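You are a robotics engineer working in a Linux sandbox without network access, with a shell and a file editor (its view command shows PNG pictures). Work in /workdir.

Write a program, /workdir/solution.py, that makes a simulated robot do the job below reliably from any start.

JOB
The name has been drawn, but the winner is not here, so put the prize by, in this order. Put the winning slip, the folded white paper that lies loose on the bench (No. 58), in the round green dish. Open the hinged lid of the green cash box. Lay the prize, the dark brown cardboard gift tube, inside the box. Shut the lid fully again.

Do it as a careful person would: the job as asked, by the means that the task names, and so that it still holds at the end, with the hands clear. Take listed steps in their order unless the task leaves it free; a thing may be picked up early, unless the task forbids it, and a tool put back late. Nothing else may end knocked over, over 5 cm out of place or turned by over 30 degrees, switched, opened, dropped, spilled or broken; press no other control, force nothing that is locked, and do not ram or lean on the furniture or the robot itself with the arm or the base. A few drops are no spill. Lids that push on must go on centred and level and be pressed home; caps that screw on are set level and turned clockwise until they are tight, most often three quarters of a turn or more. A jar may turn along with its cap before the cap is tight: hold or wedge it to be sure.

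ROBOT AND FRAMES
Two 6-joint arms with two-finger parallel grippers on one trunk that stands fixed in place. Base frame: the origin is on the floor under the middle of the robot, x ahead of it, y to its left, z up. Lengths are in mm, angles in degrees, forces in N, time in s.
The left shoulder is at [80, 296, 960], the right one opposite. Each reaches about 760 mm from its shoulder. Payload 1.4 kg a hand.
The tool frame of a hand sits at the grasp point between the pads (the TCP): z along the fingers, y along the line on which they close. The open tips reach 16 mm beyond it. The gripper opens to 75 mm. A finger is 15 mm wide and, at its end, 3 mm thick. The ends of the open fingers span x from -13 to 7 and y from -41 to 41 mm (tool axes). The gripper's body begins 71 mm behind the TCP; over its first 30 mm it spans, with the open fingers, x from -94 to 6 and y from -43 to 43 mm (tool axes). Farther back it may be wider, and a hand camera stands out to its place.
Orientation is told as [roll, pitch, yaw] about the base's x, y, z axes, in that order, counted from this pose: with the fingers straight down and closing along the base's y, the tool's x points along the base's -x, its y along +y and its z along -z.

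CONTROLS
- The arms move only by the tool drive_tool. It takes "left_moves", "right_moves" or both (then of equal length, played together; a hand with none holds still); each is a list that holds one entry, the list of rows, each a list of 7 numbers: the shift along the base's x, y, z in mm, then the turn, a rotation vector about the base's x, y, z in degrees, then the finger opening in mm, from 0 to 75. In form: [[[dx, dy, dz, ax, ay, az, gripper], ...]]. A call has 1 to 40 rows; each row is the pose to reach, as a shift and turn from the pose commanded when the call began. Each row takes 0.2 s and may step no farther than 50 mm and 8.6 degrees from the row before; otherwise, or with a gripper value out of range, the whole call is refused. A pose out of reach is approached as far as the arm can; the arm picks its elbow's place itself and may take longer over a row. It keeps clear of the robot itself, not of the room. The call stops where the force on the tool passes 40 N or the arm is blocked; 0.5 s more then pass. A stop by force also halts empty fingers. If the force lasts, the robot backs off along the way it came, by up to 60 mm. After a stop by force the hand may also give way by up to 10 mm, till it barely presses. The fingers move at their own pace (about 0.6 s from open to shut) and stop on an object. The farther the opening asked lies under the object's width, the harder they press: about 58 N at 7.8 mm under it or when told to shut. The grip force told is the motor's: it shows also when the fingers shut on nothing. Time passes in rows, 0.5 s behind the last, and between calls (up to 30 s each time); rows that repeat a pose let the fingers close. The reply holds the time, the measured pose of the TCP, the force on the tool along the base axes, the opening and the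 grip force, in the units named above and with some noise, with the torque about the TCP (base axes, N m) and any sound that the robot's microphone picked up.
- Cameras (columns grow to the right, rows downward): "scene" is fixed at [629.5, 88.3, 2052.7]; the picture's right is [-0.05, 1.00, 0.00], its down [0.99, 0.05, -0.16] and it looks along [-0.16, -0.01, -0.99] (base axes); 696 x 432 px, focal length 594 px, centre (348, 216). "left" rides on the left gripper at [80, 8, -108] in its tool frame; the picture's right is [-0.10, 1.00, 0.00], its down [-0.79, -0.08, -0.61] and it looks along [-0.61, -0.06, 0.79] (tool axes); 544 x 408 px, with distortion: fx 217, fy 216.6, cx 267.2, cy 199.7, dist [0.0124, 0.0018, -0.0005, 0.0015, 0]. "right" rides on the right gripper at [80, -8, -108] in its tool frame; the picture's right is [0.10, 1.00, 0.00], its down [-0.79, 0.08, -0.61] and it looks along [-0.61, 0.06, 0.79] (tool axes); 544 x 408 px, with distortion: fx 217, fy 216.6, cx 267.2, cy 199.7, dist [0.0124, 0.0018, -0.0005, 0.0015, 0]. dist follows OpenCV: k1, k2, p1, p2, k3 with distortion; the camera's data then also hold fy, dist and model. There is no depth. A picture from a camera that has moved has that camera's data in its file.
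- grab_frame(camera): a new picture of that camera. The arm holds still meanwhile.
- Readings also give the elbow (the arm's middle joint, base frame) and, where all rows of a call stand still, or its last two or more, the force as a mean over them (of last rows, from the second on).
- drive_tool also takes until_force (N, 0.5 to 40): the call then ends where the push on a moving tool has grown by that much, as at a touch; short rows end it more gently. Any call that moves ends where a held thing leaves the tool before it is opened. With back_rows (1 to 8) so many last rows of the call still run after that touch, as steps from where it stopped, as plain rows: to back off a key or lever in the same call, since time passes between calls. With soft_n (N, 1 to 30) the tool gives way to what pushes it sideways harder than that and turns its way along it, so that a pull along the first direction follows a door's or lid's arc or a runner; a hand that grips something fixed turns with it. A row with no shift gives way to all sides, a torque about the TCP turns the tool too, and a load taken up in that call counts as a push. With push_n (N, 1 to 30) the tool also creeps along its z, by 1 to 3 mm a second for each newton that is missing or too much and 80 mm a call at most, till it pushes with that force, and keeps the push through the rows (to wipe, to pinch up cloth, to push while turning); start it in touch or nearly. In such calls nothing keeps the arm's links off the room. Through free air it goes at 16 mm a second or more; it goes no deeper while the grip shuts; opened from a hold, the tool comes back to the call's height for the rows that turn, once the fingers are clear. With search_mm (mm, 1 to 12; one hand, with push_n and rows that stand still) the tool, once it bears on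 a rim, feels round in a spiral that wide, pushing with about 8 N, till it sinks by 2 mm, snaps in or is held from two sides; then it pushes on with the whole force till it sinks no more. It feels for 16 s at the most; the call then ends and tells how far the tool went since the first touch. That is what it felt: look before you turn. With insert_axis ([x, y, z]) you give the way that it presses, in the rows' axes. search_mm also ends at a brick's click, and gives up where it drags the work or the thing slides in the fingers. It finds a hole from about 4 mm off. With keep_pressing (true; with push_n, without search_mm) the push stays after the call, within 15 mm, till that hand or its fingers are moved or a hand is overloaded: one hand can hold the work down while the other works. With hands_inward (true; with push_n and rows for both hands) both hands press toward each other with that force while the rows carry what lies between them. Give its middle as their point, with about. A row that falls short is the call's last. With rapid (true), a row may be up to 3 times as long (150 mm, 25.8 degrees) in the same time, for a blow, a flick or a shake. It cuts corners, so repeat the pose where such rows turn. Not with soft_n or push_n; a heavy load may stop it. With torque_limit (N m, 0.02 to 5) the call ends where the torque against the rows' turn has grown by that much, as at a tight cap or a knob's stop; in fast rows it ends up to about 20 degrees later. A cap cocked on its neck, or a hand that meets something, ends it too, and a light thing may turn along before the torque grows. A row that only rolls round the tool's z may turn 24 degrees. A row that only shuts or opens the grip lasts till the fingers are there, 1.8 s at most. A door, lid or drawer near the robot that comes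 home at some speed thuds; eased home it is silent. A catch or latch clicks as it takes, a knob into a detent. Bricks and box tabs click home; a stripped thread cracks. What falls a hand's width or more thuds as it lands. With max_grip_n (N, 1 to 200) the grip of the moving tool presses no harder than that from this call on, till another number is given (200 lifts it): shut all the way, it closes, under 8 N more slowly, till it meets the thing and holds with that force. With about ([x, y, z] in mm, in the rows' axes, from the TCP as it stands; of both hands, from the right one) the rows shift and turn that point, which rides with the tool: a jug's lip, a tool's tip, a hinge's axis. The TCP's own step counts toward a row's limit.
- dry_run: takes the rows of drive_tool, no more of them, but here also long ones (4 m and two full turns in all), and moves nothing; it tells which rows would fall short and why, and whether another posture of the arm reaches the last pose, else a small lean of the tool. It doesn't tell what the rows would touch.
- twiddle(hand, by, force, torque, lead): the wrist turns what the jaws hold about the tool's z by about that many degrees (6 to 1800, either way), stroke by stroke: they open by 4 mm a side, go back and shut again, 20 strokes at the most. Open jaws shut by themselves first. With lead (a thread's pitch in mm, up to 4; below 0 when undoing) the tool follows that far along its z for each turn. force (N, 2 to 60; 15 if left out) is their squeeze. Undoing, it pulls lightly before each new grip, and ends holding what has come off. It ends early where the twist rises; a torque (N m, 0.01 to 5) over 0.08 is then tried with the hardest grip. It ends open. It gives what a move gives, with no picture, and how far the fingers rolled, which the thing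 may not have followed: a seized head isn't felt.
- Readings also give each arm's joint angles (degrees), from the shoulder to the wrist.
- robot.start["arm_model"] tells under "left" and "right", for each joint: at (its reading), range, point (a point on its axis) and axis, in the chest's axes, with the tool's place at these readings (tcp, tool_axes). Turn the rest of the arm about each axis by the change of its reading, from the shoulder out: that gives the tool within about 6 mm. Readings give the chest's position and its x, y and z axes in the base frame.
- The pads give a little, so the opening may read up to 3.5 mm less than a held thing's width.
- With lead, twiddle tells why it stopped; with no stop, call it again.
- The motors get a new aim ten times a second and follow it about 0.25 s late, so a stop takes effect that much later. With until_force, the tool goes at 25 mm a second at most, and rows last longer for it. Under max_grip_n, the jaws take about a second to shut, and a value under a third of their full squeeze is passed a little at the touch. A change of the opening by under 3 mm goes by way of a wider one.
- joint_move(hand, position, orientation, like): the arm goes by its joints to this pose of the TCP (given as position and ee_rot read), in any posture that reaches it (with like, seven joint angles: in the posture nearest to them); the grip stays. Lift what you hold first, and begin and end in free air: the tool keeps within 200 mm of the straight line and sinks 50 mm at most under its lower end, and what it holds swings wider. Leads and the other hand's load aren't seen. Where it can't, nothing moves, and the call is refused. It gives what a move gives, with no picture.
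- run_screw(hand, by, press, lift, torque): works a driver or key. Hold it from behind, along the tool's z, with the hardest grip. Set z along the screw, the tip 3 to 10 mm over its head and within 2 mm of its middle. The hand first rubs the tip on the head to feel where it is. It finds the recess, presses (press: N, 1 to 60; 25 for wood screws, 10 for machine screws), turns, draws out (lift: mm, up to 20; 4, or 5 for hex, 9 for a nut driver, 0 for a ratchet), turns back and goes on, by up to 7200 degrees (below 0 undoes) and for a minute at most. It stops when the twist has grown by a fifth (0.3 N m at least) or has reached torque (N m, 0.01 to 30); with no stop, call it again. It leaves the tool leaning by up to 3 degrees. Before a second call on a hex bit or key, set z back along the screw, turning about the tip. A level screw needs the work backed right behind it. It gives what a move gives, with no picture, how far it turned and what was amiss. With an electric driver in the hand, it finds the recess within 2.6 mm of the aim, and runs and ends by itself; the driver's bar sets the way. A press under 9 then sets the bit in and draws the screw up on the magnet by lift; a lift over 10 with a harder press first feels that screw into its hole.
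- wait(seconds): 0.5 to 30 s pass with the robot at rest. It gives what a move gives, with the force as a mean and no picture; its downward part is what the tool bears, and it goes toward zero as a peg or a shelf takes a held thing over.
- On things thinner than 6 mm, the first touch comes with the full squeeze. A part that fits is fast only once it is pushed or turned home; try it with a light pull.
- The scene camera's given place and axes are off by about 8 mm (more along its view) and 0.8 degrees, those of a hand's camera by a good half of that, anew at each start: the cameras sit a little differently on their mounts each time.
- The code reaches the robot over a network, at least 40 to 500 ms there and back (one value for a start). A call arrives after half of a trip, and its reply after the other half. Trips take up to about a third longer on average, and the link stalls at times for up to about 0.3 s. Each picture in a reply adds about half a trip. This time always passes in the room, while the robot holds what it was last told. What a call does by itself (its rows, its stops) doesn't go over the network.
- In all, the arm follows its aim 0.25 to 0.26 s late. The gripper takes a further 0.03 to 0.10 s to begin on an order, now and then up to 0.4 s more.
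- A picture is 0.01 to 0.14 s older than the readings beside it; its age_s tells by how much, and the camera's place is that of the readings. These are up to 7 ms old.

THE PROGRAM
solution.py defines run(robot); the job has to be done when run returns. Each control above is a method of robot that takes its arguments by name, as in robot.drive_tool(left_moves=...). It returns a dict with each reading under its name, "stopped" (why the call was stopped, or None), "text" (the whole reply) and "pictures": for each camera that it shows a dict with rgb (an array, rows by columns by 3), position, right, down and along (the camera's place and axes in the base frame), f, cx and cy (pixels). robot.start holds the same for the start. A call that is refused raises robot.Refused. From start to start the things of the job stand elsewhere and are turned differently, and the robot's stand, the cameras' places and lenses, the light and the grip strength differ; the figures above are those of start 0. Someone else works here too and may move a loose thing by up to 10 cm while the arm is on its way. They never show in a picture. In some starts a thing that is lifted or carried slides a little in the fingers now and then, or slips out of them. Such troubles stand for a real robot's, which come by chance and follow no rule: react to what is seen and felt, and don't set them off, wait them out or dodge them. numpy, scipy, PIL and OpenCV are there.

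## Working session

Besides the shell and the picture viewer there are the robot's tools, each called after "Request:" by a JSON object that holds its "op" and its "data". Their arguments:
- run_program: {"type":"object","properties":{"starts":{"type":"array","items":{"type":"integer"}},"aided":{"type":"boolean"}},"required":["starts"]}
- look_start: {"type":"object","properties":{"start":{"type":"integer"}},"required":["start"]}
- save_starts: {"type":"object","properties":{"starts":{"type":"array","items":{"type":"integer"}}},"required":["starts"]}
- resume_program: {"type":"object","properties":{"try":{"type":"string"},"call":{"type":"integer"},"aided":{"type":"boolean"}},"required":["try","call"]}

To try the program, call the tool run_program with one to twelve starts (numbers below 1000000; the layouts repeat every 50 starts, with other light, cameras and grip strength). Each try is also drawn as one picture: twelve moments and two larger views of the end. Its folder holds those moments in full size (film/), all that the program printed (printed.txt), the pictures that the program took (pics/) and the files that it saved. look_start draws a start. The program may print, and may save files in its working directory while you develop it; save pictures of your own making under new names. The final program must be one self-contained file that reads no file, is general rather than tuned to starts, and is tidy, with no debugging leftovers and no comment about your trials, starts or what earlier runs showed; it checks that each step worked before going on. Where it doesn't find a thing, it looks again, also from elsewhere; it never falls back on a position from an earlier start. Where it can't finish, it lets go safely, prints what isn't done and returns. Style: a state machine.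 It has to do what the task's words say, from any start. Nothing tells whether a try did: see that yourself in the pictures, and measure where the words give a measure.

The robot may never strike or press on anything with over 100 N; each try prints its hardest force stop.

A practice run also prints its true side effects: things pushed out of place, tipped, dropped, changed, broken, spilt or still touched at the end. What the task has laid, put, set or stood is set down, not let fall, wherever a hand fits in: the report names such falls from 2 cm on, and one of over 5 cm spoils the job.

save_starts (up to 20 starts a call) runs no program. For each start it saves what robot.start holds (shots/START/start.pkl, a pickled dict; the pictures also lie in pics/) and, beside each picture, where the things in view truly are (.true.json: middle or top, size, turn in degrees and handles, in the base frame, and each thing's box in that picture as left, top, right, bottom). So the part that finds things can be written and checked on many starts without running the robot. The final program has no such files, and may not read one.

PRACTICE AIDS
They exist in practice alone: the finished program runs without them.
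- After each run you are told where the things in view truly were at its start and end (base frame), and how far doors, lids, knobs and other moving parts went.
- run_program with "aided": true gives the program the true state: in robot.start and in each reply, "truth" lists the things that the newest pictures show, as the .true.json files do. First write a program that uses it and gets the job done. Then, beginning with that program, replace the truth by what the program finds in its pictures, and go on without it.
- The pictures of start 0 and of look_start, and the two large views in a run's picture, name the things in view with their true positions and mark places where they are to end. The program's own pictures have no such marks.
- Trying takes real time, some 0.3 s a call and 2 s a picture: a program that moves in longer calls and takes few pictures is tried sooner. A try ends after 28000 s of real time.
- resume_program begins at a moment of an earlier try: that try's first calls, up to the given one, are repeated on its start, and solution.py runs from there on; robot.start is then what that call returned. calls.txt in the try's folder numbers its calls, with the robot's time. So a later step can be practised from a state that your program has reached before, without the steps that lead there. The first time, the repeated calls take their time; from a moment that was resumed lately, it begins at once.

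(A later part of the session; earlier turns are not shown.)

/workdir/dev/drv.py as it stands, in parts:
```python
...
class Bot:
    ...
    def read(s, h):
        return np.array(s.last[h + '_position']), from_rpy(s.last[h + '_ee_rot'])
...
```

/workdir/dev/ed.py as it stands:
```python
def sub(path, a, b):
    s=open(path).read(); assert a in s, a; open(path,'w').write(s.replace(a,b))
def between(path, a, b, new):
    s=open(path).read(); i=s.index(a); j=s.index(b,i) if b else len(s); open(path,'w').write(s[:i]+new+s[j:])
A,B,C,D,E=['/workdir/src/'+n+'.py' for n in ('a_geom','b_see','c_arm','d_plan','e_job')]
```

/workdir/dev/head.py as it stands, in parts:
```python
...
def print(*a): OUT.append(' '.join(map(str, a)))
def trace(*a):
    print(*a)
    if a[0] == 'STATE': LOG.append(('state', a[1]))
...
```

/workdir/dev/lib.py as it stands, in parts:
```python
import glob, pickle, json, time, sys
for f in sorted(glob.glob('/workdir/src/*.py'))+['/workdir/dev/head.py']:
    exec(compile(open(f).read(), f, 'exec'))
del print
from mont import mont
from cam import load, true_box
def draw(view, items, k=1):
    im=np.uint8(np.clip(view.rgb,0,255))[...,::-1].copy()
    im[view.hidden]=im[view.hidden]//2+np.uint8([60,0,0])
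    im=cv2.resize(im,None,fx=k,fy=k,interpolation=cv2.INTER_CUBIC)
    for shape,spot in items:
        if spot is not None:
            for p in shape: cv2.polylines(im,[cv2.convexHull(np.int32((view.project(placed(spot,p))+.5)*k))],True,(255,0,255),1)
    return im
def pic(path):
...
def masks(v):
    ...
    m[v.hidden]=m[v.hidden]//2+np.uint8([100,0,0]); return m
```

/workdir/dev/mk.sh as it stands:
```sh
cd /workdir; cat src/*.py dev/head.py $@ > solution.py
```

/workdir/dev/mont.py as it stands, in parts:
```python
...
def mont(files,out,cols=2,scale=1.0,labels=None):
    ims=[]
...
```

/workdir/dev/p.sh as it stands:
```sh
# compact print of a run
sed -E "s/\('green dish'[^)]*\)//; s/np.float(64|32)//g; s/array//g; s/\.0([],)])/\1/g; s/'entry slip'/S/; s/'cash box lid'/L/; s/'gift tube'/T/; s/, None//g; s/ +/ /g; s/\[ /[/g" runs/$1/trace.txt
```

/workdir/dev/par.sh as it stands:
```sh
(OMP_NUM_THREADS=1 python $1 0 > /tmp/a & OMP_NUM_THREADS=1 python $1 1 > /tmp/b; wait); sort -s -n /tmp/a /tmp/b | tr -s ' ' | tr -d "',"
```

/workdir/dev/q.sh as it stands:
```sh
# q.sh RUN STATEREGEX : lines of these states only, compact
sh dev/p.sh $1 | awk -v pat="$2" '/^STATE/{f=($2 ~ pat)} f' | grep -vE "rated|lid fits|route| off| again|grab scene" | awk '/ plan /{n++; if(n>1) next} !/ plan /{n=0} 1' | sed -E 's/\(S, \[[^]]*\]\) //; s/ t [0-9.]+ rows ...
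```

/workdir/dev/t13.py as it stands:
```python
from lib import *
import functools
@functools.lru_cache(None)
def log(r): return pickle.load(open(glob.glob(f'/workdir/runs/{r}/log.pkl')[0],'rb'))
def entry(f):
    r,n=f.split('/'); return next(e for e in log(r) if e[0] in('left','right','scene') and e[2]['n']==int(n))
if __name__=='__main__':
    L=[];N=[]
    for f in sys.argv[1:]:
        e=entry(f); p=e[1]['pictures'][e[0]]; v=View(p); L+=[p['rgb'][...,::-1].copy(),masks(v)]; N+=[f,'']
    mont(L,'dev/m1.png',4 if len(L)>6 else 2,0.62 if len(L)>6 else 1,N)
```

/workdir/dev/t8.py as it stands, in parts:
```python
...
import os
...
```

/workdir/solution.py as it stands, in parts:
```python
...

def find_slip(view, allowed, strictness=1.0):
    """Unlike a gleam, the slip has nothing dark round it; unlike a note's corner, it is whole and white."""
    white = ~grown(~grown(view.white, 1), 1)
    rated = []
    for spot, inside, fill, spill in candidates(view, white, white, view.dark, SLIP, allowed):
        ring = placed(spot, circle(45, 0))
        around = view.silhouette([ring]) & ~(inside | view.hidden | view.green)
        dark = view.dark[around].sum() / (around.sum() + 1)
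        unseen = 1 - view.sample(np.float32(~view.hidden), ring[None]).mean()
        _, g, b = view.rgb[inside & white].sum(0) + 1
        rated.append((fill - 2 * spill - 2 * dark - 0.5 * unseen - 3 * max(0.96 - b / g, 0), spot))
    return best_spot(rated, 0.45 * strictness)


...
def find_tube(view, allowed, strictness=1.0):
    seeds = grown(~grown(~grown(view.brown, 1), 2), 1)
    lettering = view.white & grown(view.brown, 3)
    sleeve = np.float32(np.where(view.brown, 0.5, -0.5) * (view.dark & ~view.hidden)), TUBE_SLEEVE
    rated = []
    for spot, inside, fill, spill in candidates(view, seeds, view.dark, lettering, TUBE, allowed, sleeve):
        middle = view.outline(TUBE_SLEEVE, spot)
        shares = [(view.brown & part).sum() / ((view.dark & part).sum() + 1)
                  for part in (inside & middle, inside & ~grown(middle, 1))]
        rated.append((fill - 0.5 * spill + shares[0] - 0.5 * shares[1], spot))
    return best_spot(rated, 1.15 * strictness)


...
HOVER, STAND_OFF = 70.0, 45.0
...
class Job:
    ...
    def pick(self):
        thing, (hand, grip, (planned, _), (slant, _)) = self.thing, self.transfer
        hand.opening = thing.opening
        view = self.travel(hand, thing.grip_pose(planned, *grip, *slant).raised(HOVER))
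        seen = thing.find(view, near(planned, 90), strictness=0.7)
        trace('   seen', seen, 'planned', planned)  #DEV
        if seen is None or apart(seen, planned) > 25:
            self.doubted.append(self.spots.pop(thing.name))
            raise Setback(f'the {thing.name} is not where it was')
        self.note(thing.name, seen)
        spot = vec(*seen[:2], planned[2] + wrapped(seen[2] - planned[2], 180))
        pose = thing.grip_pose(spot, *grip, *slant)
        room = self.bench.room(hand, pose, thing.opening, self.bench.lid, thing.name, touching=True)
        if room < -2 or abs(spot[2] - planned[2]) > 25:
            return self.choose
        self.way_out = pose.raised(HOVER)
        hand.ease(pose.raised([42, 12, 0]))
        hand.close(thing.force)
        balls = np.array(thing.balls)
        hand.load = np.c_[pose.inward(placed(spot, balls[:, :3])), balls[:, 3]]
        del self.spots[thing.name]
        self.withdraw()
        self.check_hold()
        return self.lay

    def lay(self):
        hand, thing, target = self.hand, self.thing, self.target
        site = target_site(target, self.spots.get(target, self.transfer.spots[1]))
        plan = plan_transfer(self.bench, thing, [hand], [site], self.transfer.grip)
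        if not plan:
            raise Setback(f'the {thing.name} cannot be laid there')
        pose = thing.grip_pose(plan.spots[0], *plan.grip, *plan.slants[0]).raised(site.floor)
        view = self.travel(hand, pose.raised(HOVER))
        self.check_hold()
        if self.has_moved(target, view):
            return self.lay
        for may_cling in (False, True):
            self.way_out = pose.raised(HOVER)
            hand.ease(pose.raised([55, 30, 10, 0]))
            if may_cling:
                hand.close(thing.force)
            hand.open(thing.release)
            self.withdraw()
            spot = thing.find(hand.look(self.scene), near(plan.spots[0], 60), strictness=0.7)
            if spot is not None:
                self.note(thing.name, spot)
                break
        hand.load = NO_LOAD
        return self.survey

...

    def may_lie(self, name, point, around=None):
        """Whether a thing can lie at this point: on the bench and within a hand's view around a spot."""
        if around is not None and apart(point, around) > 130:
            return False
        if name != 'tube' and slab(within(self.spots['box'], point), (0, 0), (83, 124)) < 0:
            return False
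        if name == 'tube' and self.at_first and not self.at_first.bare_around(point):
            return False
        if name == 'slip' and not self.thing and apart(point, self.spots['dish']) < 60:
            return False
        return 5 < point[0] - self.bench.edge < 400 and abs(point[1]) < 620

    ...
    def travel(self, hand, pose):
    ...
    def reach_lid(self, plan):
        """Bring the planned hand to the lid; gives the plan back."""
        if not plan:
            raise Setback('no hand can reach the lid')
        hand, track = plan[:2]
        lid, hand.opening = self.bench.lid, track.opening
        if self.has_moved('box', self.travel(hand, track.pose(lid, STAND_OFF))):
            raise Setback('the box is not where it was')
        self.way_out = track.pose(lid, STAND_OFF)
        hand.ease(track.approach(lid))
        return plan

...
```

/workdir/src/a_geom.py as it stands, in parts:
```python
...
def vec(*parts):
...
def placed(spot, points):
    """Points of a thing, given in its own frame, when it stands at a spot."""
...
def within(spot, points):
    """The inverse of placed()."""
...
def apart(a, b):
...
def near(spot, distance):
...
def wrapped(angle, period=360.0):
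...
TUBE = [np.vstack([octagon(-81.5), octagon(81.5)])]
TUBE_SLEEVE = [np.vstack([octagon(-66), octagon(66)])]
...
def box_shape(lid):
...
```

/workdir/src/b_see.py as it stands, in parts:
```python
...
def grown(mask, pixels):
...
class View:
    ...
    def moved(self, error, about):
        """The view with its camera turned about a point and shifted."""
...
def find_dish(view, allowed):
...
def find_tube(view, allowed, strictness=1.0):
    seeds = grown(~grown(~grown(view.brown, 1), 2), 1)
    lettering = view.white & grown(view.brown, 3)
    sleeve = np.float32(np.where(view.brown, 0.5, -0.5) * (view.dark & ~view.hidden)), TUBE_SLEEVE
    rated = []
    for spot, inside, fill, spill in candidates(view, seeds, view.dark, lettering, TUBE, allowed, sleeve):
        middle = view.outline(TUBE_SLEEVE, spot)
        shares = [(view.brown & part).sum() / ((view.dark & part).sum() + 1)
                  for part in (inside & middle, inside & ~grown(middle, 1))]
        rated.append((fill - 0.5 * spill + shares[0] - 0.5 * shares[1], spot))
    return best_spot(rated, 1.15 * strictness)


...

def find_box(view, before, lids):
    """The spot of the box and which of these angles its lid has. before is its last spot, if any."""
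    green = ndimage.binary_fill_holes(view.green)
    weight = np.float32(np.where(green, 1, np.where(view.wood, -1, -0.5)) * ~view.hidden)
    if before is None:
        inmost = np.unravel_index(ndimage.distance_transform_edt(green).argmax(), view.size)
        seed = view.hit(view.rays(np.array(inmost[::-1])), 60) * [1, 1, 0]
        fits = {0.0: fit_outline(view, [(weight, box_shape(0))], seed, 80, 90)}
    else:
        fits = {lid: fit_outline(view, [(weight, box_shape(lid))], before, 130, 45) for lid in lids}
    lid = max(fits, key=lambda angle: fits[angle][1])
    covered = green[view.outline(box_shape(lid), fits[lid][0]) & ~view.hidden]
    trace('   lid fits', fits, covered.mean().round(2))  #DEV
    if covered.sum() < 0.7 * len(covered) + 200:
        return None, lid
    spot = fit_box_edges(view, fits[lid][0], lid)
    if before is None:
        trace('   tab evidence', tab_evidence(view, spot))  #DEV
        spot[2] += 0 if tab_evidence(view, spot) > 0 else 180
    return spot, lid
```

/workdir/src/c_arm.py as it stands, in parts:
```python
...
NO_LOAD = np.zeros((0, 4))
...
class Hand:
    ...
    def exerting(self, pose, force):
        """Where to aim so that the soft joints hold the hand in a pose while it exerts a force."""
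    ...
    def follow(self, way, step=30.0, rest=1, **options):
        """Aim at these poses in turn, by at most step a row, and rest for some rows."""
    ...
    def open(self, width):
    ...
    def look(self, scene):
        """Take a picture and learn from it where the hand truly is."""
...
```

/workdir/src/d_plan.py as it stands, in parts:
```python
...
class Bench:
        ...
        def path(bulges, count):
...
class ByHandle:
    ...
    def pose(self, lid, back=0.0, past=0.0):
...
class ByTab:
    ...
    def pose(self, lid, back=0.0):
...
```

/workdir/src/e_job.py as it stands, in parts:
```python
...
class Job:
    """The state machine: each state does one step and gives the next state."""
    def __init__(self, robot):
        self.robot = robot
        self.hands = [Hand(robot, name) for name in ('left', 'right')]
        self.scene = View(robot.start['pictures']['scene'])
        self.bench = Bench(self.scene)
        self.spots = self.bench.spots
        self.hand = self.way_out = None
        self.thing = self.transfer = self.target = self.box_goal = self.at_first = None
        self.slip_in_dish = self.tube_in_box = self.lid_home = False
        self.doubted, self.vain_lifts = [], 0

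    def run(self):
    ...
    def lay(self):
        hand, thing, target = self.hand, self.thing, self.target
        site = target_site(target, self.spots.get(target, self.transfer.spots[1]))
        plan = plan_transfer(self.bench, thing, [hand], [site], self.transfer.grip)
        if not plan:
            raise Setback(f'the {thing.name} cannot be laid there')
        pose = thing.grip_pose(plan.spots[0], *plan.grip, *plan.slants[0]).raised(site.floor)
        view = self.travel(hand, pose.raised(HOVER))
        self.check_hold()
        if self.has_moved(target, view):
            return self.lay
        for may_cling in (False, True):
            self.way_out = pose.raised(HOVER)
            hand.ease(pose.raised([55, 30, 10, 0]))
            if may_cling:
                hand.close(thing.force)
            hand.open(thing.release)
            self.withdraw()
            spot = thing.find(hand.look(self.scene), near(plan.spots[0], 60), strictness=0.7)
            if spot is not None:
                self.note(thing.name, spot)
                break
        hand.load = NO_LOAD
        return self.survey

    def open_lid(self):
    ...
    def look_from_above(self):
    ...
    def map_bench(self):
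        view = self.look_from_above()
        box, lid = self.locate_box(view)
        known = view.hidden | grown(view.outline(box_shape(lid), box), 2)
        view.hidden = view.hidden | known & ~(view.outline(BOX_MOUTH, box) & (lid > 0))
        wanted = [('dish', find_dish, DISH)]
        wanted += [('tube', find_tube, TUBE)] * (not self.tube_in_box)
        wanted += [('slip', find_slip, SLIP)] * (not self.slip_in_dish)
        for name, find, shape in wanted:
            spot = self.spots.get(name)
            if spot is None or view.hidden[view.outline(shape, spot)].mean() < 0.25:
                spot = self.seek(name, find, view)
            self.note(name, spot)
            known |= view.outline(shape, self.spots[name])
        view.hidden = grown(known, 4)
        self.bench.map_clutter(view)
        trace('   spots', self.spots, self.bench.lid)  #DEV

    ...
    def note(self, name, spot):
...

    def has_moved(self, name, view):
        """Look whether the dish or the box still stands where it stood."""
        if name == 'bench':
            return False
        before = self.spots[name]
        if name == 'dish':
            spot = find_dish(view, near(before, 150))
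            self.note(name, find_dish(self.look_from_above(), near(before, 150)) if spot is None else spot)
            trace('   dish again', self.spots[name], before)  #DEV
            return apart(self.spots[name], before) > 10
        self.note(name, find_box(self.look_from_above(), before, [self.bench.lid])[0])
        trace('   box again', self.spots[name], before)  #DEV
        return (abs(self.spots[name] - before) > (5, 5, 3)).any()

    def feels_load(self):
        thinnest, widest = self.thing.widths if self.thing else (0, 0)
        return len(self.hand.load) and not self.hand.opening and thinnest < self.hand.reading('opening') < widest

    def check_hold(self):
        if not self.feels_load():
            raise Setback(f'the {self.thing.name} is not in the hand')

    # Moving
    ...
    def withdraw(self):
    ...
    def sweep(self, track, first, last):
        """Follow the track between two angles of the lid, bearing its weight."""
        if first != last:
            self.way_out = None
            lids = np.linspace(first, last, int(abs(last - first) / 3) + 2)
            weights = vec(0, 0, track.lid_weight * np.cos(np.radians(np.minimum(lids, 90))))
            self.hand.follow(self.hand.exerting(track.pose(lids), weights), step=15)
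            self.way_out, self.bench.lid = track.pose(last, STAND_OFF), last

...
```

View /workdir/dev/m1.png

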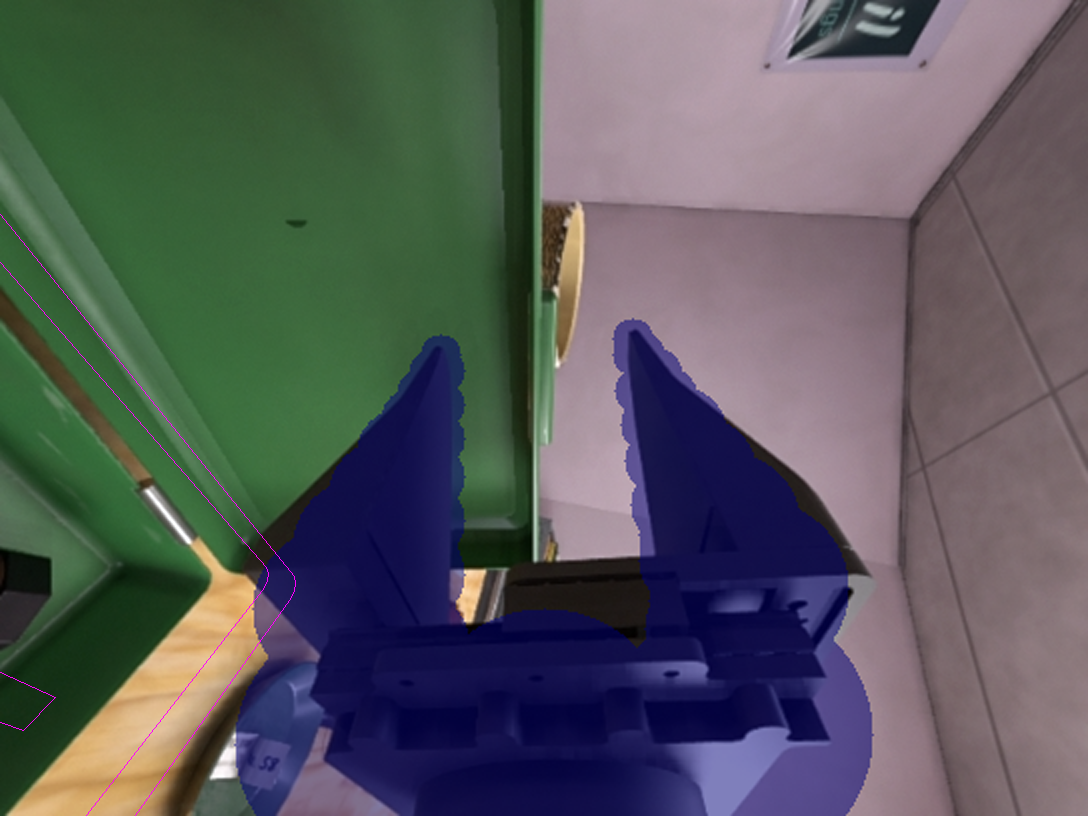

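```bash
cd /workdir && python3 dev/t13.py 022_start81/29 022_start81/28 022_start83/42 022_start83/44; sh dev/p.sh 022_start83 | grep -E "spots|seen" | cut -c1-170; sh dev/q.sh 022_start83 'shut_lid'; sh dev/q.sh 022_start76 'lay' | tail -22; sh dev/q.sh 022_start78 'press_lid|open_lid'
```

```text
 spots {'box': ([683.2, 54.2, 75.5]), 'dish': ([549.7, -217.5, 18.8]), 'tube': ([465.2, 350.1, 88.6]), 'slip': ([499.2, -131.4, 157.1])} 0.0
 seen [499.8 -132.4 159.9] planned [499.2 -131.4 337.1]
 spots {'box': ([683.2, 54.1, 75.5]), 'dish': ([547.6, -217.4, -71. ]), 'tube': ([463.6, 349.3, 87. ]), 'slip': ([570.3, -213.2, -155.5])} 0.0
 spots {'box': ([680.5, 57.5, 75. ]), 'dish': ([550.5, -213.3, 71.8]), 'tube': ([464.7, 350.5, 86.4]), 'slip': ([570.3, -213.2, -155.5])} 105.0
 seen [468. 383.2 -92.6] planned [464.7 350.5 86.4]
 spots {'box': ([680.5, 57.5, 75. ]), 'dish': ([550.4, -212.2, 19.1]), 'slip': ([570.3, -213.2, -155.5]), 'tube': ([465.5, 351.5, 88.6])} 105.0
 seen [466.8 370.2 87.4] planned [465.5 351.5 88.6]
 spots {'box': ([680.4, 57.6, 75. ]), 'dish': ([550.9, -212.1, 90.8]), 'slip': ([570.3, -213.2, -155.5]), 'tube': ([632. , 56.9, -171.2])} 105.0
 spots {'box': ([681.3, 52.6, 75.9]), 'dish': ([550. , -216.2, 180. ]), 'slip': ([570.3, -213.2, -155.5]), 'tube': ([632. , 56.9, -171.2])} 0.0
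STATE shut_lid
 plan ['left', 'ByHandle', -90] [30. 70.9 -0.2 -3.1] 9.9 11.3
 68 l n 40 aim [595. -115. 1028.] err [-2.2 -2.3 5.4] [0.1 -0.9 -1.1] F [0. -1. 1.] open 36.1 0.1 slack 5 
 69 grab left
 71 l n 3 aim [600. -96. 1032.] err [-2.3 -3. -15.9] [1.8 0.3 -0.2] F [4. -6. -2.] open 36.1 0.1 slack 4 
 72 l n 4 aim [606. -77. 1047.] err [-2.1 -2.8 -12.8] [2.1 0.2 -0. ] F [5. -6. -2.] open 36.1 0.0 slack 6 
 73 l n 3 aim [609. -66. 1050.] err [-1.7 -5.9 -12.4] [1.9 0.3 -1. ] F [4. -7. -1.] open 36.1 0.1 slack 7 
 74 l n 3 aim [609. -66. 1050.] err [-1.6 -5.4 -12.9] [1.9 0.3 -1.2] F [-0. 0. 1.] open 20.8 0.0 slack 7 
 75 l n 4 aim [609. -66. 1050.] err [-1.7 -6.7 -8.5] [1.8 -0.1 -1.2] F [2. -5. 0.] open 7.9 55.8 slack 7 
 76 l n 38 aim [656. 63. 1068.] err [-9.6 3.7 -59.9] [4.5 8. 1. ] F [5. -2. -3.] open 7.9 54.9 slack 53 ['heard: click']
 77 l n 13 aim [633. 71. 967.] err [11.5 -5. 37.9] [-1.9 -7.4 1. ] F [3. -1. 3.] open 7.9 55.0 slack 53 
 78 l n 5 aim [644. 67. 1002.] err [2.2 -0.8 4.6] [0.3 -2.1 0.9] F [-0. -1. 0.] open 7.9 55.8 slack 53 
 79 l n 3 aim [644. 67. 1002.] err [2.4 -0.6 4.4] [0.2 -2.1 0.9] F [0. -1. -0.] open 35.7 0.0 slack 53 
 80 l n 5 aim [644. 68. 1047.] err [0.7 -0.6 -14.3] [1.3 0.3 0.6] F [-1. 0. -2.] open 35.7 0.0 slack 45 
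 49 grab left
 match [-4. 1. 3. -1.2 -3.1 0.9] agreement 0.96 2764
 surprise [-1.5 0.2 -1. 0.1 0.5 -0. ]
 51 l n 3 aim [517. 185. 993.] err [-3. -1.7 -6.6] [-0. 1.3 -0.2] F [4. -1. 1.] open 39.7 15.5 slack 12 
 52 l n 3 aim [520. 187. 974.] err [-1.6 -1.6 -5.7] [-0.1 1.2 -0.1] F [5. -2. 1.] open 39.7 16.1 slack 18 
 53 l n 4 aim [519. 187. 953.] err [-2.8 -1.1 -8.1] [0.2 1.5 -0. ] F [6. -2. 1.] open 38.6 19.3 slack 23 
 54 l n 2 aim [520. 187. 946.] err [-2.2 -0.9 -5.7] [0.2 1.3 0. ] F [6. -1. 1.] open 38.6 19.8 slack 25 
 55 l n 3 aim [520. 187. 946.] err [-2.4 -1.5 -5.9] [0.1 1.3 -0.1] F [1. 0. 0.] open 52.8 0.4 slack 25 
 56 l n 7 aim [517. 185. 1008.] err [0.2 0. 3.4] [-0.1 -0.8 -0.1] F [-1. -0. -0.] open 52.8 0.0 slack 9 
 57 grab left
 match [-4.4 1.4 3.4 -1.1 -3.2 1.1] agreement 0.94 2986
 surprise [-0.2 0.3 -0. 0. -0.1 0.2]
 58 l n 3 aim [517. 185. 993.] err [-0.6 -0. -1.3] [0.1 0. 0.1] F [-3. 1. -1.] open 52.8 0.0 slack 12 
 59 l n 4 aim [518. 186. 969.] err [-1. -0.5 -2.9] [0.2 0.3 0.1] F [7. -1. 3.] open 52.8 0.1 slack 18 
 60 l n 3 aim [518. 186. 950.] err [-1.3 -0. -4.3] [0.3 0.6 -0. ] F [4. -1. 2.] open 52.8 0.0 slack 23 
 61 l n 2 aim [518. 186. 942.] err [0.1 -0.6 -1.9] [0.1 0.4 -0.2] F [2. -2. 2.] open 52.8 0.2 slack 25 
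 62 l n 4 aim [518. 186. 942.] err [0.8 -0.7 -2.1] [0. 0.3 -0.2] F [3. -1. 1.] open 41.8 15.5 slack 25 
 63 l n 3 aim [518. 186. 942.] err [-0. -0.8 -2.3] [0.1 0.6 -0.1] F [-2. 0. -2.] open 52.3 0.0 slack 25 
 64 l n 7 aim [517. 185. 1008.] err [-1.7 -0.6 2.6] [-0.1 -0.4 -0.1] F [-7. 2. -4.] open 52.3 0.1 slack 8 
 65 grab left
 match [-4.4 1.6 3.3 -1.1 -3.2 1.3] agreement 0.94 2943
 surprise [-0.1 0.3 -0. 0. -0. 0.2]
STATE open_lid
 plan ['left', 'ByHandle', -90] [12.9 59.5 -0.4 -9.4] 12.8 14.0
 26 l n 19 aim [560. 138. 1048.] err [-4.4 1.7 -1.4] [0.4 0.4 0. ] F [-1. 0. -1.] open 36.0 0.1 slack 68 
 27 grab left
 match [11.7 6.6 -22.8 2.4 5. -0.1] agreement 0.92 2693
 surprise [-0. -1.1 -1.6 -0.1 0.3 -0.5]
 29 l n 3 aim [560. 138. 1028.] err [-2. 1.2 5.7] [0.2 -0.3 -0. ] F [0. 1. 2.] open 36.0 0.0 slack 65 
 30 l n 4 aim [562. 136. 1006.] err [0.5 0.4 7.5] [0.1 -0.7 -0.1] F [-0. -0. 2.] open 36.0 0.1 slack 62 
 31 l n 3 aim [560. 137. 992.] err [5.1 -1.8 13.1] [-0.6 -2. -0. ] F [2. 0. 3.] open 36.0 0.0 slack 60 
 32 l n 3 aim [560. 137. 992.] err [5.1 -0.7 13. ] [-0.4 -1.9 0.2] F [1. 1. 2.] open 15.5 0.1 slack 60 
 33 l n 4 aim [560. 137. 992.] err [4.9 -2. 13. ] [-0.7 -1.9 0.2] F [0. 1. 3.] open 7.4 53.1 slack 60 
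 34 l n 40 aim [536. -3. 1041.] err [0.7 4.4 4.2] [0.2 0.3 0.3] F [-4. 5. 2.] open 7.4 53.1 slack 11 
 35 l n 2 aim [536. -7. 1038.] err [0.5 3. 4. ] [0.6 0.3 0.2] F [-4. 6. 1.] open 7.4 52.8 slack 9 
 36 l n 3 aim [536. -7. 1038.] err [-1.4 -3.1 0.8] [0.8 0.2 -0.9] F [-3. 3. 1.] open 35.8 0.1 slack 9 
 37 l n 5 aim [528. -51. 1033.] err [1.5 2.7 5.7] [-0.9 -0.5 0.2] F [-4. 6. 0.] open 35.8 0.0 slack 7 
STATE press_lid
 plan ['left', 'ByHandle', -90] [12.9 59.7 0.1 -7.7] 12.9 14.1
 82 l n 18 aim [559. 137. 1048.] err [1.4 1.8 3.4] [0.1 -0. -0.1] F [-0. 0. 1.] open 36.0 0.1 slack 66 ['stops so far: 1']
 83 grab left
 match [12. 6.5 -22.9 2.3 5. -0.1] agreement 0.9 2962
 surprise [0.5 -0.5 2. 0. 0. -0.3]
 85 l n 4 aim [559. 137. 1028.] err [3.2 1.4 8.7] [-0. -0.8 -0. ] F [4. -1. 2.] open 36.0 0.0 slack 66 ['stops so far: 1']
 86 l n 4 aim [556. 136. 1003.] err [2.1 1.4 8.5] [0. -1.1 -0.1] F [-4. 2. 1.] open 36.0 0.2 slack 61 ['stops so far: 1']
 87 l n 3 aim [557. 136. 991.] err [2.9 -0.2 13.9] [-0.5 -2. -0.2] F [-0. 1. 2.] open 36.0 0.0 slack 59 ['stops so far: 1']
 88 l n 4 aim [547. 141. 978.] err [11.5 -4. 25.7] [-2.2 -5.3 0. ] F [-2. 1. 2.] open 36.0 0.1 slack 59 ['stops so far: 1']
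 89 l n 4 aim [559. 137. 1003.] err [0.1 -0.1 2.5] [-0.1 -0.5 0.2] F [-2. 1. -1.] open 36.0 0.0 slack 59 ['stops so far: 1']
 90 l n 5 aim [559. 137. 1048.] err [1.3 0.9 -7.6] [0.2 0.3 0.2] F [-0. 0. -3.] open 36.0 0.0 slack 68 ['stops so far: 1']
```

View /workdir/dev/m1.png

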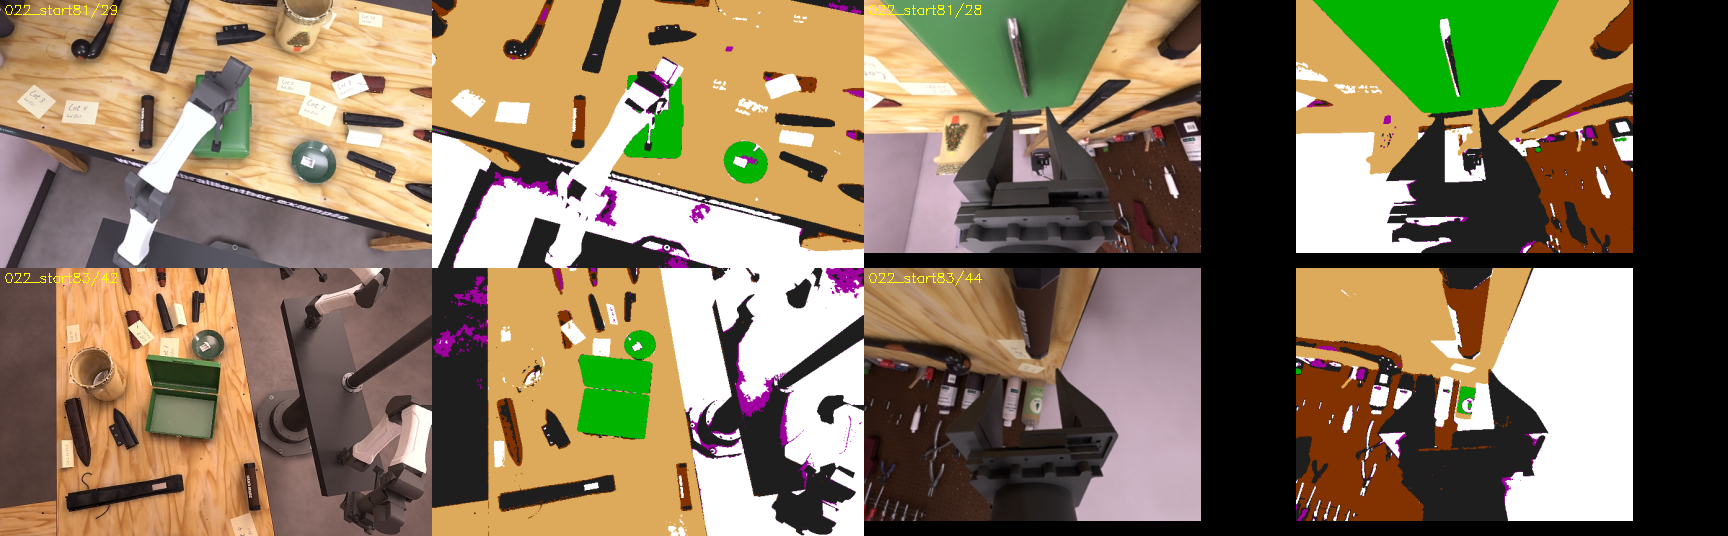

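```bash
cd /workdir/dev && cat > t34.py <<'EOF'
# replay looks up to call n; gives job, hand, view
from t13 import *
import lib
class Fake:
    def grab_frame(s,camera): return s.next
def at(f):
    run,n=f.split('/'); n=int(n); Lg=log(run); r=Fake(); r.start=Lg[0][1]; keep=lib.trace; lib.trace=lambda *a:0; j=Job(r)
    for e in Lg:
        if e[0] in('left','right','scene') and (e[0]=='scene' or e[2]['n']==n):
            for h in j.hands: vars(h).update(copy.deepcopy(e[2]['hands'][h.name]))
            j.spots.clear(); j.spots.update(e[2]['spots']); j.bench.lid=e[2]['lid']; r.next=e[1]
            v=j.look_from_above() if e[0]=='scene' else j.hands[e[0]=='right'].look(j.scene)
            if e[2]['n']==n: lib.trace=keep; return j,v
EOF
cat > t35.py <<'EOF'
from t34 import *
calls=[e for e in log('022_start78') if e[0] in('go','left','right','scene')]
print(calls[75][1]['t']); print(calls[76][1]['text']); print(np.array(calls[76][2]['left_moves'][0])[-4:])
L=[];N=[]
for f in ('022_start83/44','022_start76/57','022_start75/56','022_start84/48'):
    try: j,v=at(f)
    except TypeError: print('no',f); continue
    s0=j.spots.get('tube'); s=find_tube(v,near(j.spots['box'] if s0 is None else s0,90),.7)
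    L+=[draw(v,[(TUBE,s0),(TUBE,s)]),masks(v)]; N+=[f,'']
mont(L,'/workdir/dev/m1.png',4,0.8,N)
EOF
python3 t35.py
```

```text
189.7
t: 198.6
left_position: [545.0, 131.4, 1030.8]
left_ee_rot: [-1.7, -64.4, -8.0]
left_force: [-0.3, -0.2, -0.8]
left_torque: [0.06, -0.05, 0.12]
left_opening: 7.8
left_grasp_force: 52.9
left_joint angles: [22.2, 10.9, 0.0, 102.9, 2.3, 101.2, 6.2]
left_elbow: [124.5, 274.0, 1220.7]
right_position: [179.0, -441.1, 1044.9]
right_ee_rot: [0.1, -26.9, -49.8]
right_force: [-0.7, 0.5, -0.5]
right_torque: [-0.02, 0.0, -0.02]
right_opening: 62.8
right_grasp_force: 0.0
right_joint angles: [-50.0, -31.7, 0.0, 113.5, 71.3, 89.8, -0.2]
right_elbow: [-16.7, -208.0, 1185.5]
left joints allow a turn about the tool's z of: [120.0, -110.0]
chest position: [0.1, 0.0, 960.0]
chest axes: [[1.0, 0.0, 0.0], [0.0, 1.0, 0.0], [0.0, 0.0, 1.0]]
heard: click
stops so far: 1
stopped in row 38 (left hand): the arm was blocked; the commanded pose is now the measured one
[[ 53.4 121.6  27.8 -86.8   6.8 -13.8   0. ]
 [ 54.4 123.8  24.4 -89.2   7.3 -14.4   0. ]
 [ 55.3 125.8  20.7 -91.6   7.8 -15.    0. ]
 [ 55.3 125.8  20.7 -91.6   7.8 -15.    0. ]]
   rated [(1.63, [468.0, 382.0, 87.0])]
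   rated []
no 022_start75/56
```

View /workdir/dev/m1.png

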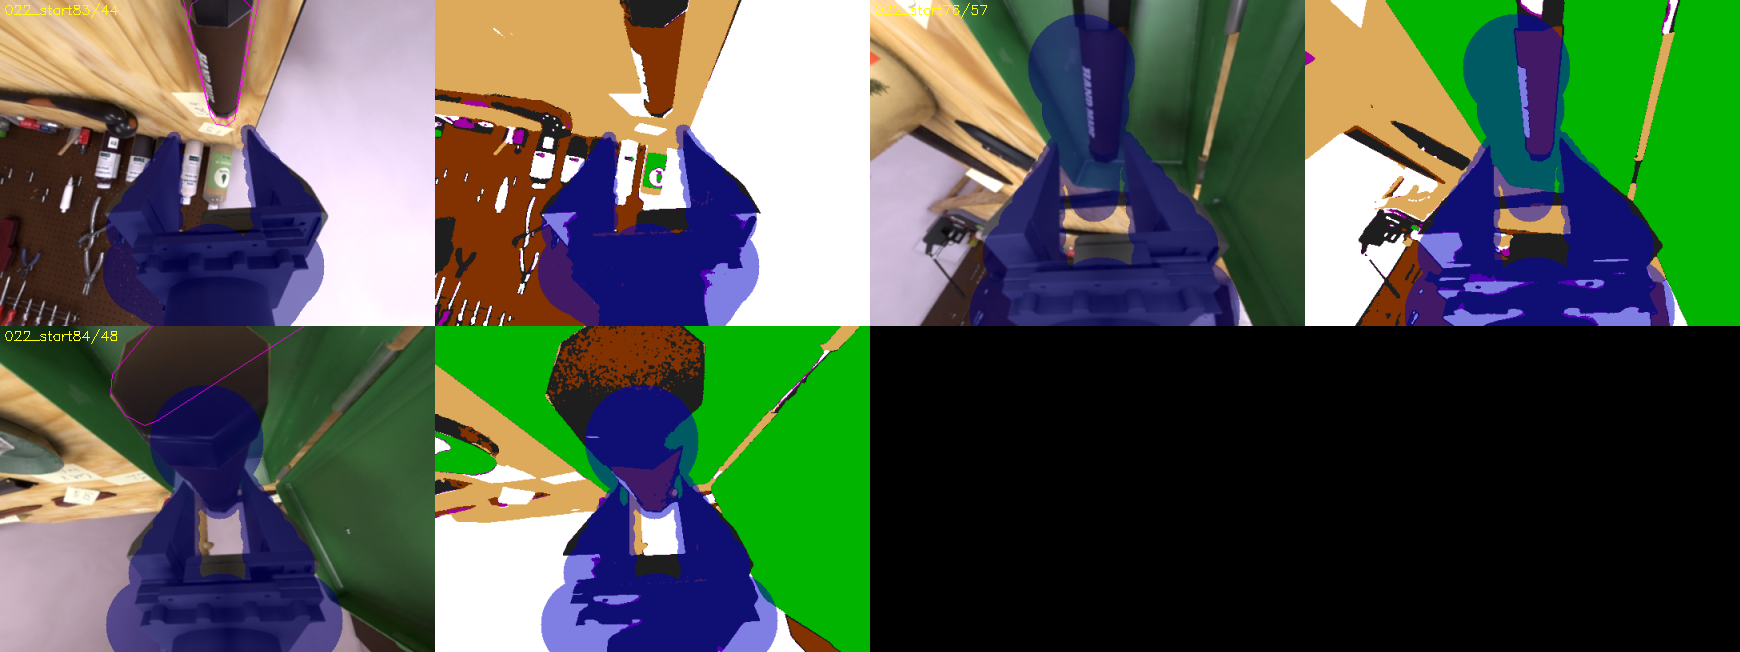

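```bash
cd /workdir && python3 - <<'EOF'
import sys; sys.path.insert(0,'/workdir/dev')
from ed import *
sub(B,"sleeve = np.float32(np.where(view.brown, 0.5, -0.5) * (view.dark & ~view.hidden)), TUBE_SLEEVE","sleeve = np.float32(0.6 * (view.brown & ~view.hidden)), TUBE_SLEEVE")
sub(E,"""            hand.open(thing.release)
            self.withdraw()
            spot = thing""","""            hand.open(thing.release)
            hand.load = NO_LOAD
            self.withdraw()
            spot = thing""")
sub(E,"""                break
        hand.load = NO_LOAD
""","""                break
""")
sub(E,"""            weights = vec(0, 0, track.lid_weight * np.cos(np.radians(np.minimum(lids, 90))))
            self.hand.follow(self.hand.exerting(track.pose(lids), weights), step=15)""",
"""            weights = track.lid_weight * np.cos(np.radians(np.minimum(lids, 90))) * (lids > 0)
            self.hand.follow(self.hand.exerting(track.pose(lids), vec(0, 0, weights)), step=15)""")
sub(E,"""        self.note(name, find_box(self.look_from_above(), before, [self.bench.lid])[0])
""","""        view = self.look_from_above()
        if box_misfit(view, before, self.bench.lid) > 60:
            self.note(name, find_box(view, before, [self.bench.lid])[0])
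""")
sub(B,"def find_box(view",'''def box_misfit(view, spot, lid):
    """How many pixels speak against the box standing there, however little of it is in view."""
    outline = view.outline(box_shape(lid), spot)
    against = view.wood & ~grown(~outline, 2) | view.green & grown(outline, 8) & ~grown(outline, 3)
    return (against & ~view.hidden).sum()


def find_box(view''')
EOF
cd dev; cat > t36.py <<'EOF'
from t34 import *
import os
lib.trace=lambda *a:0
for run in sorted(r for r in os.listdir('/workdir/runs') if r[:3] in('021','022'))[int(sys.argv[1])::2]:
    Lg=log(run); r=Fake(); r.start=Lg[0][1]; j=Job(r); out=[]; st=''; last=None
    for e in Lg:
        if e[0]=='state': st=e[1]
        if e[0] in('left','right','scene'):
            for h in j.hands: vars(h).update(copy.deepcopy(e[2]['hands'][h.name]))
            sp=e[2]['spots']; r.next=e[1]
            if e[0]=='scene':
                v=j.look_from_above()
                if st!='survey': out+=['B%d/%d'%(box_misfit(v,sp['box'],e[2]['lid']),min(box_misfit(v,sp['box']+d,e[2]['lid']) for d in vec([10,-10,0,0],[0,0,10,-10],0)))]
            else:
                h=j.hands[e[0]=='right']
                if st=='pick' and h.opening==62:
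                    s=find_tube(h.look(j.scene),near(sp['tube'],90),.7); out+=['T',None if s is None else np.r_[within(sp['tube'],placed(s,np.zeros(3)))[:2],wrapped(s[2]-sp['tube'][2],180)].round()]
                if st=='lay' and h.opening==52 and last!=st:
                    h.load=NO_LOAD; s=find_tube(h.look(j.scene),near(h.pose.at,80),.7); out+=['laid',None if s is None else round(apart(s,h.pose.at))]; last=st; continue
            last=None
    print(run[9:],*out)
EOF
cd ..; sh dev/par.sh dev/t36.py;  sh dev/par.sh dev/t8.py | cut -c1-120 | head -60
```

```text
54 B0/217 T [4. 1. 2.] B0/165 laid 14 B0/189
55 B0/193 T [ 4. 0. -0.] B0/148 laid 19 B0/248
58 B0/13 T [-8. 3. -0.] B56/15 laid 6 B76/455
61 B70/335 T [ 3. -0. 1.] B2/680 laid 17 B2/575
62 B15/379 T [-10. 1. -0.] B0/520 laid 23 B0/687
63 B0/258 T [-3. 3. 0.] B0/322 laid 43 B0/490
65 T [-2. -1. -1.] laid 9 B0/175 T [-15. -1. -3.] B0/312 laid 39 B3/419
69 B0/16 T [-2. 0. -1.] B0/78 laid 10 B3/119
70 B6/233 T [-3. 0. -2.] B10/286 laid 12 B11/592
71 B2/188 T [-5. 2. -0.] B1/316 laid 6 B0/289
72 B0/41 T [-3. 3. 0.] B0/37 laid 9 B0/155
73 B0/48 T [ 4. -1. 0.] B0/125 laid 4 B71/217
74 B7/108 T [-4. -1. -0.] B419/763 laid 2 B42/518
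75 B0/47 T [-2. -1. -2.] B0/161 laid 3 B2/277
76 B0/96 T [-2. 3. -2.] B0/344 laid 8 B0/505
78 B0/31 T [-11. -2. 0.] B0/56 laid 29 B42/80 B858/542 B0/21
79 B0/27 T [ 4. -0. -3.] B0/87 laid 10 B28/283
80 B0/229 T [ 7. -1. 2.] B43/235 laid 14 B67/143
81 B31/78 B43/142 B31/78 B34/111 B31/73 B48/129 B31/73
82 B0/192 T [-5. 1. -1.] B1/323 laid 14 B0/425
83 B0/28 T [-6. -1. 1.] B121/361 T [-8. -0. -1.] B121/353 laid 17 B3/230
84 B0/50 T [-0. -0. 0.] B14/157 laid 7 B6/112
0 1 1.1 D 5 0.93 T 6 1.43 1.02 S 10 0.96 0.65
1 0 1.1 D 4 0.93 T 1 1.3 0.59 S 4 0.94 0.23
2 0 1.1 D 4 0.95 0.17 T 2 1.7 S 4 0.98 -0.07
3 1 1.2 D 1 0.97 T 6 1.63 S 5 0.86 0.29
4 0 1.4 D 2 0.92 T 2 1.48 S 9 0.89 0.4
5 0 1.4 D 3 0.96 T 3 1.63 1.06 S 7 0.94 0.57
6 -1 1.1 D 6 0.95 T 3 1.76 S 14 0.98 0.12
7 0 1.3 D 0 0.96 T 4 1.65 1.04 S 5 0.97 0.37
8 the tube is not seen
9 -1 0.7 D 4 0.95 T 1 1.47 S 2 0.78 0.63
10 1 1.4 D 5 0.96 T 2 1.63 S 8 0.96 0.23
11 0 1.3 D 4 0.95 T 3 1.54 1.09 S 5 0.97 0.3
12 0 0.7 D 7 0.92 T 4 1.62 1.0 S 6 0.94 0.26
13 0 1.2 D 4 0.98 T 3 1.66 0.86 S 4 0.98
14 0 1.4 D 2 0.95 T 5 1.54 0.89 S 7 0.96 -0.46
15 -1 1.0 D 7 0.93 T 4 1.68 S 13 0.95 -0.01
16 the tube is not seen
17 0 1.1 D 3 0.93 T 2 1.61 S 9 0.97
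18 0 0.6 D 6 0.92 T 4 1.51 1.04 S 4 0.93 0.71
19 the tube is not seen
20 0 0.9 D 3 0.93 T 1 1.57 S 7 0.96 0.45
21 0 1.4 D 4 0.92 T 1 1.56 0.83 S 6 0.92 0.32
22 0 0.6 D 4 0.98 T 0 1.61 S 2 0.96 0.4
23 0 1.2 D 0 0.96 T 2 1.48 S 8 0.98 -0.07
24 0 0.8 D 4 0.92 T 3 1.64 S 3 0.96 0.36
25 0 1.2 D 0 0.95 T 4 1.56 S 6 0.95 0.27
26 the tube is not seen
27 the slip is not seen
28 0 0.9 D 8 0.93 T 6 1.45 S 8 0.94 0.16
29 0 1.1 D 3 0.95 T 5 1.5 0.77 S 4 0.95 0.33
30 the tube is not seen
31 0 0.5 D 5 0.93 T 5 1.58 S 4 0.91 0.31
32 -1 1.2 D 12 0.89 T 5 1.58 S 8 0.96 0.3
33 1 1.1 D 5 0.93 T 3 1.48 S 7 0.86 0.21
34 -1 0.5 D 7 0.97 T 5 1.35 S 5 0.97 0.1
35 1 1.2 D 1 0.95 T 2 1.66 0.95 S 7 0.94 0.3
36 0 0.8 D 4 0.89 T 5 1.41 1.01 S 9 0.88 0.1
37 0 0.3 D 3 0.97 0.25 T 4 1.72 0.63 S 4 0.89 0.65
38 1 1.1 D 2 0.98 T 4 1.6 S 7 0.97 0.38
39 -1 0.9 D 6 0.95 T 16 1.17 1.01 S 1 0.92 0.06
40 0 1.2 D 2 0.97 T 4 1.69 S 11 0.97 0.35
41 -1 1.4 D 3 0.98 T 7 1.46 0.74 S 3 0.95 0.6
42 0 0.7 D 1 0.94 T 3 1.33 1.05 S 9 0.94 0.21
43 0 0.9 D 2 0.93 T 1 1.61 0.98 S 12 0.97 0.09
44 -1 0.7 D 4 0.93 T 4 1.56 S 3 0.97 0.24
45 the tube is not seen
46 1 0.8 D 3 0.97 T 7 1.64 S 7 0.97 0.22
47 0 1.0 D 3 0.92 T 3 1.61 1.06 S 10 0.92 0.43
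48 -1 1.1 D 4 0.95 T 2 1.55 1.01 S 2 0.95 0.19
49 1 1.2 D 5 0.93 T 6 1.56 1.12 S 7 0.96 0.21
```

```bash
cd /workdir && python3 - <<'EOF'
import sys,re,glob,numpy as np; sys.path.insert(0,'/workdir/dev')
from ed import *
for what in('box','dish'):
    d=[]
    for p in glob.glob('runs/02*/trace.txt')+glob.glob('runs/01[89]*/trace.txt'):
        for m in re.finditer(what+r' again \[(.*?)\] \[(.*?)\]',open(p).read()):
            a,b=(np.array(x.split(),float) for x in m.groups()); d.append((round(np.hypot(*(a-b)[:2]),1),round(abs(a-b)[2],1),p[5:-10]))
    print(len(d),[(float(a),float(b),c) for a,b,c in sorted(d)[::-1][:9]])
between(B,"def box_misfit","def find_box(view","")
between(E,"    def has_moved(self","    def feels_load",'''    def has_moved(self, name, view):
        """Look whether the dish or the box has been moved.

        The arm hides much of them, so each alarm makes the next one harder to raise.
        """
        before = self.spots.get(name)
        spot = find_dish(view, near(before, 150)) if name == 'dish' else None
        if name == 'dish' and spot is None:
            spot = find_dish(self.look_from_above(), near(before, 150))
        elif name == 'box':
            spot = find_box(self.look_from_above(), before, [self.bench.lid])[0]
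        trace(f'   {name} again', spot, before)  #DEV
        if spot is None:
            return False
        turned = abs(spot[2] - before[2]) if name == 'box' else 0
        if max(apart(spot, before), 2 * turned) < self.play[name]:
            return False
        self.spots[name] = spot
        self.play[name] *= 1.5
        return True

''')
sub(E,"        self.doubted, self.vain_lifts = [], 0\n","        self.doubted, self.vain_lifts, self.play = [], 0, {'dish': 10.0, 'box': 8.0}\n")
EOF
cat dev/t8.py; cp src/b_see.py /tmp/b_new.py; cp dev/src_020/b_see.py src/b_see.py; S='[8,16,19,26,27,30,39,45]' sh dev/par.sh dev/t8.py | grep -E "^(8|16|19|26|27|30|39|45) "; cp /tmp/b_new.py src/b_see.py
```

```text
141 [(5.9, 3.2, '022_start81'), (5.6, 2.9, '022_start81'), (5.5, 2.9, '022_start81'), (5.4, 2.8, '022_start81'), (3.2, 0.7, '019_start96'), (3.1, 0.4, '021_start63'), (2.6, 0.4, '019_start96'), (2.6, 0.2, '022_start75'), (2.4, 0.1, '021_start70')]
43 [(4.0, 30.6, '021_start62'), (3.9, 229.7, '021_start55'), (3.6, 252.7, '020_start54'), (3.2, 58.7, '021_start54'), (3.1, 64.3, '019_start64'), (2.9, 177.4, '018_start17'), (2.8, 114.8, '020_start55'), (2.8, 106.1, '021_start63'), (2.6, 208.2, '021_start65')]
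import sys; sys.path.insert(0,'dev')
import lib; from lib import *
import os
R=[]
lib.trace=lambda *a:R.append(a)
class Fake: pass
for s in list(eval(os.environ.get('S','range(50)')))[int(sys.argv[1])::2]:
    R.clear()
    st,T=load(s); r=Fake(); r.start=st; r.grab_frame=lambda camera:st
    j=Job(r); lib.LOOKOUTS[:]=[]; c,a=true_box(T)
    try: j.map_bench()
    except Setback as e: print(s,e); continue
    S=j.spots; off=S['box'][:2]-c
    e=lambda k,n:int(apart(S[k][:2]-off,T[n]['centre'])) if n in T else '?'
    sc=[[x[0] for x in r[1]][:2] for r in R if r[0]=='   rated']
    ev=[r[1] for r in R if 'tab' in r[0]][0]
    print(s,round(wrapped(S['box'][2]-a)),round(abs(ev),1),'D',e('dish','green dish'),*sc[0],'T',e('tube','gift tube'),*sc[1],'S',e('slip','entry slip'),*sc[2])
8 the tube is not seen
16 the tube is not seen
19 the tube is not seen
26 the tube is not seen
27 the slip is not seen
30 the tube is not seen
39 -1 0.9 D 6 0.95 T 11 1.3 1.06 S 12 0.91 -0.04
45 0 1.3 D 4 0.91 T 13 1.61 0.78 S 5 0.96 0.18
```

```bash
cd /workdir && python3 - <<'EOF'
import sys; sys.path.insert(0,'/workdir/dev')
from ed import *
between(E,"    def has_moved(self","    def feels_load",'''    def dish_has_moved(self, view):
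        before = self.spots['dish']
        spot = find_dish(view, near(before, 150))
        self.note('dish', find_dish(self.look_from_above(), near(before, 150)) if spot is None else spot)
        trace('   dish again', self.spots['dish'], before)  #DEV
        return apart(self.spots['dish'], before) > 10

    def box_has_moved(self):
        """The arm hides much of the box, so each alarm makes the next one harder to raise."""
        before = self.spots['box']
        spot, _ = find_box(self.look_from_above(), before, [self.bench.lid])
        trace('   box again', spot, before)  #DEV
        if spot is None or max(apart(spot, before), 2 * abs(spot[2] - before[2])) < self.box_play:
            return False
        self.spots['box'], self.box_play = spot, 1.5 * self.box_play
        return True

''')
sub(E,"self.doubted, self.vain_lifts, self.play = [], 0, {'dish': 10.0, 'box': 8.0}","self.doubted, self.vain_lifts, self.box_play = [], 0, 8.0")
sub(E,"        if self.has_moved(target, view):","        if target == 'dish' and self.dish_has_moved(view) or target == 'box' and self.box_has_moved():")
sub(E,"""        if self.has_moved('box', self.travel(hand, track.pose(lid, STAND_OFF))):""","""        self.travel(hand, track.pose(lid, STAND_OFF))
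        if self.box_has_moved():""")
sub(E,"strictness=0.7","close_up=True")
sub(B,"strictness=1.0","close_up=False")
sub(B,"0.45 * strictness","0.3 if close_up else 0.45")
sub(B,"1.15 * strictness","0.8 if close_up else 1.15")
sub(B,"""    seeds = grown(~grown(~grown(view.brown, 1), 2), 1)
""",'''    """A brown sleeve between black caps. From close up, a gleam may turn part of the sleeve grey."""
    seeds = grown(~grown(~grown(view.brown, 1), 2), 1)
''')
sub(B,"    sleeve = np.float32(0.6 * (view.brown & ~view.hidden)), TUBE_SLEEVE","""    brownness = np.where(view.brown, 0.5, 0 if close_up else -0.5) * (view.dark & ~view.hidden)
    sleeve = np.float32(brownness), TUBE_SLEEVE""")
between(E,"    def may_lie(self","        if name != 'tube'",'''    def may_lie(self, name, point):
        """Whether this is a place where the thing can be."""
''')
EOF
sh dev/mk.sh; python3 -m pyflakes solution.py 2>&1 | head
```

```text
python3.13: No module named pyflakes
```

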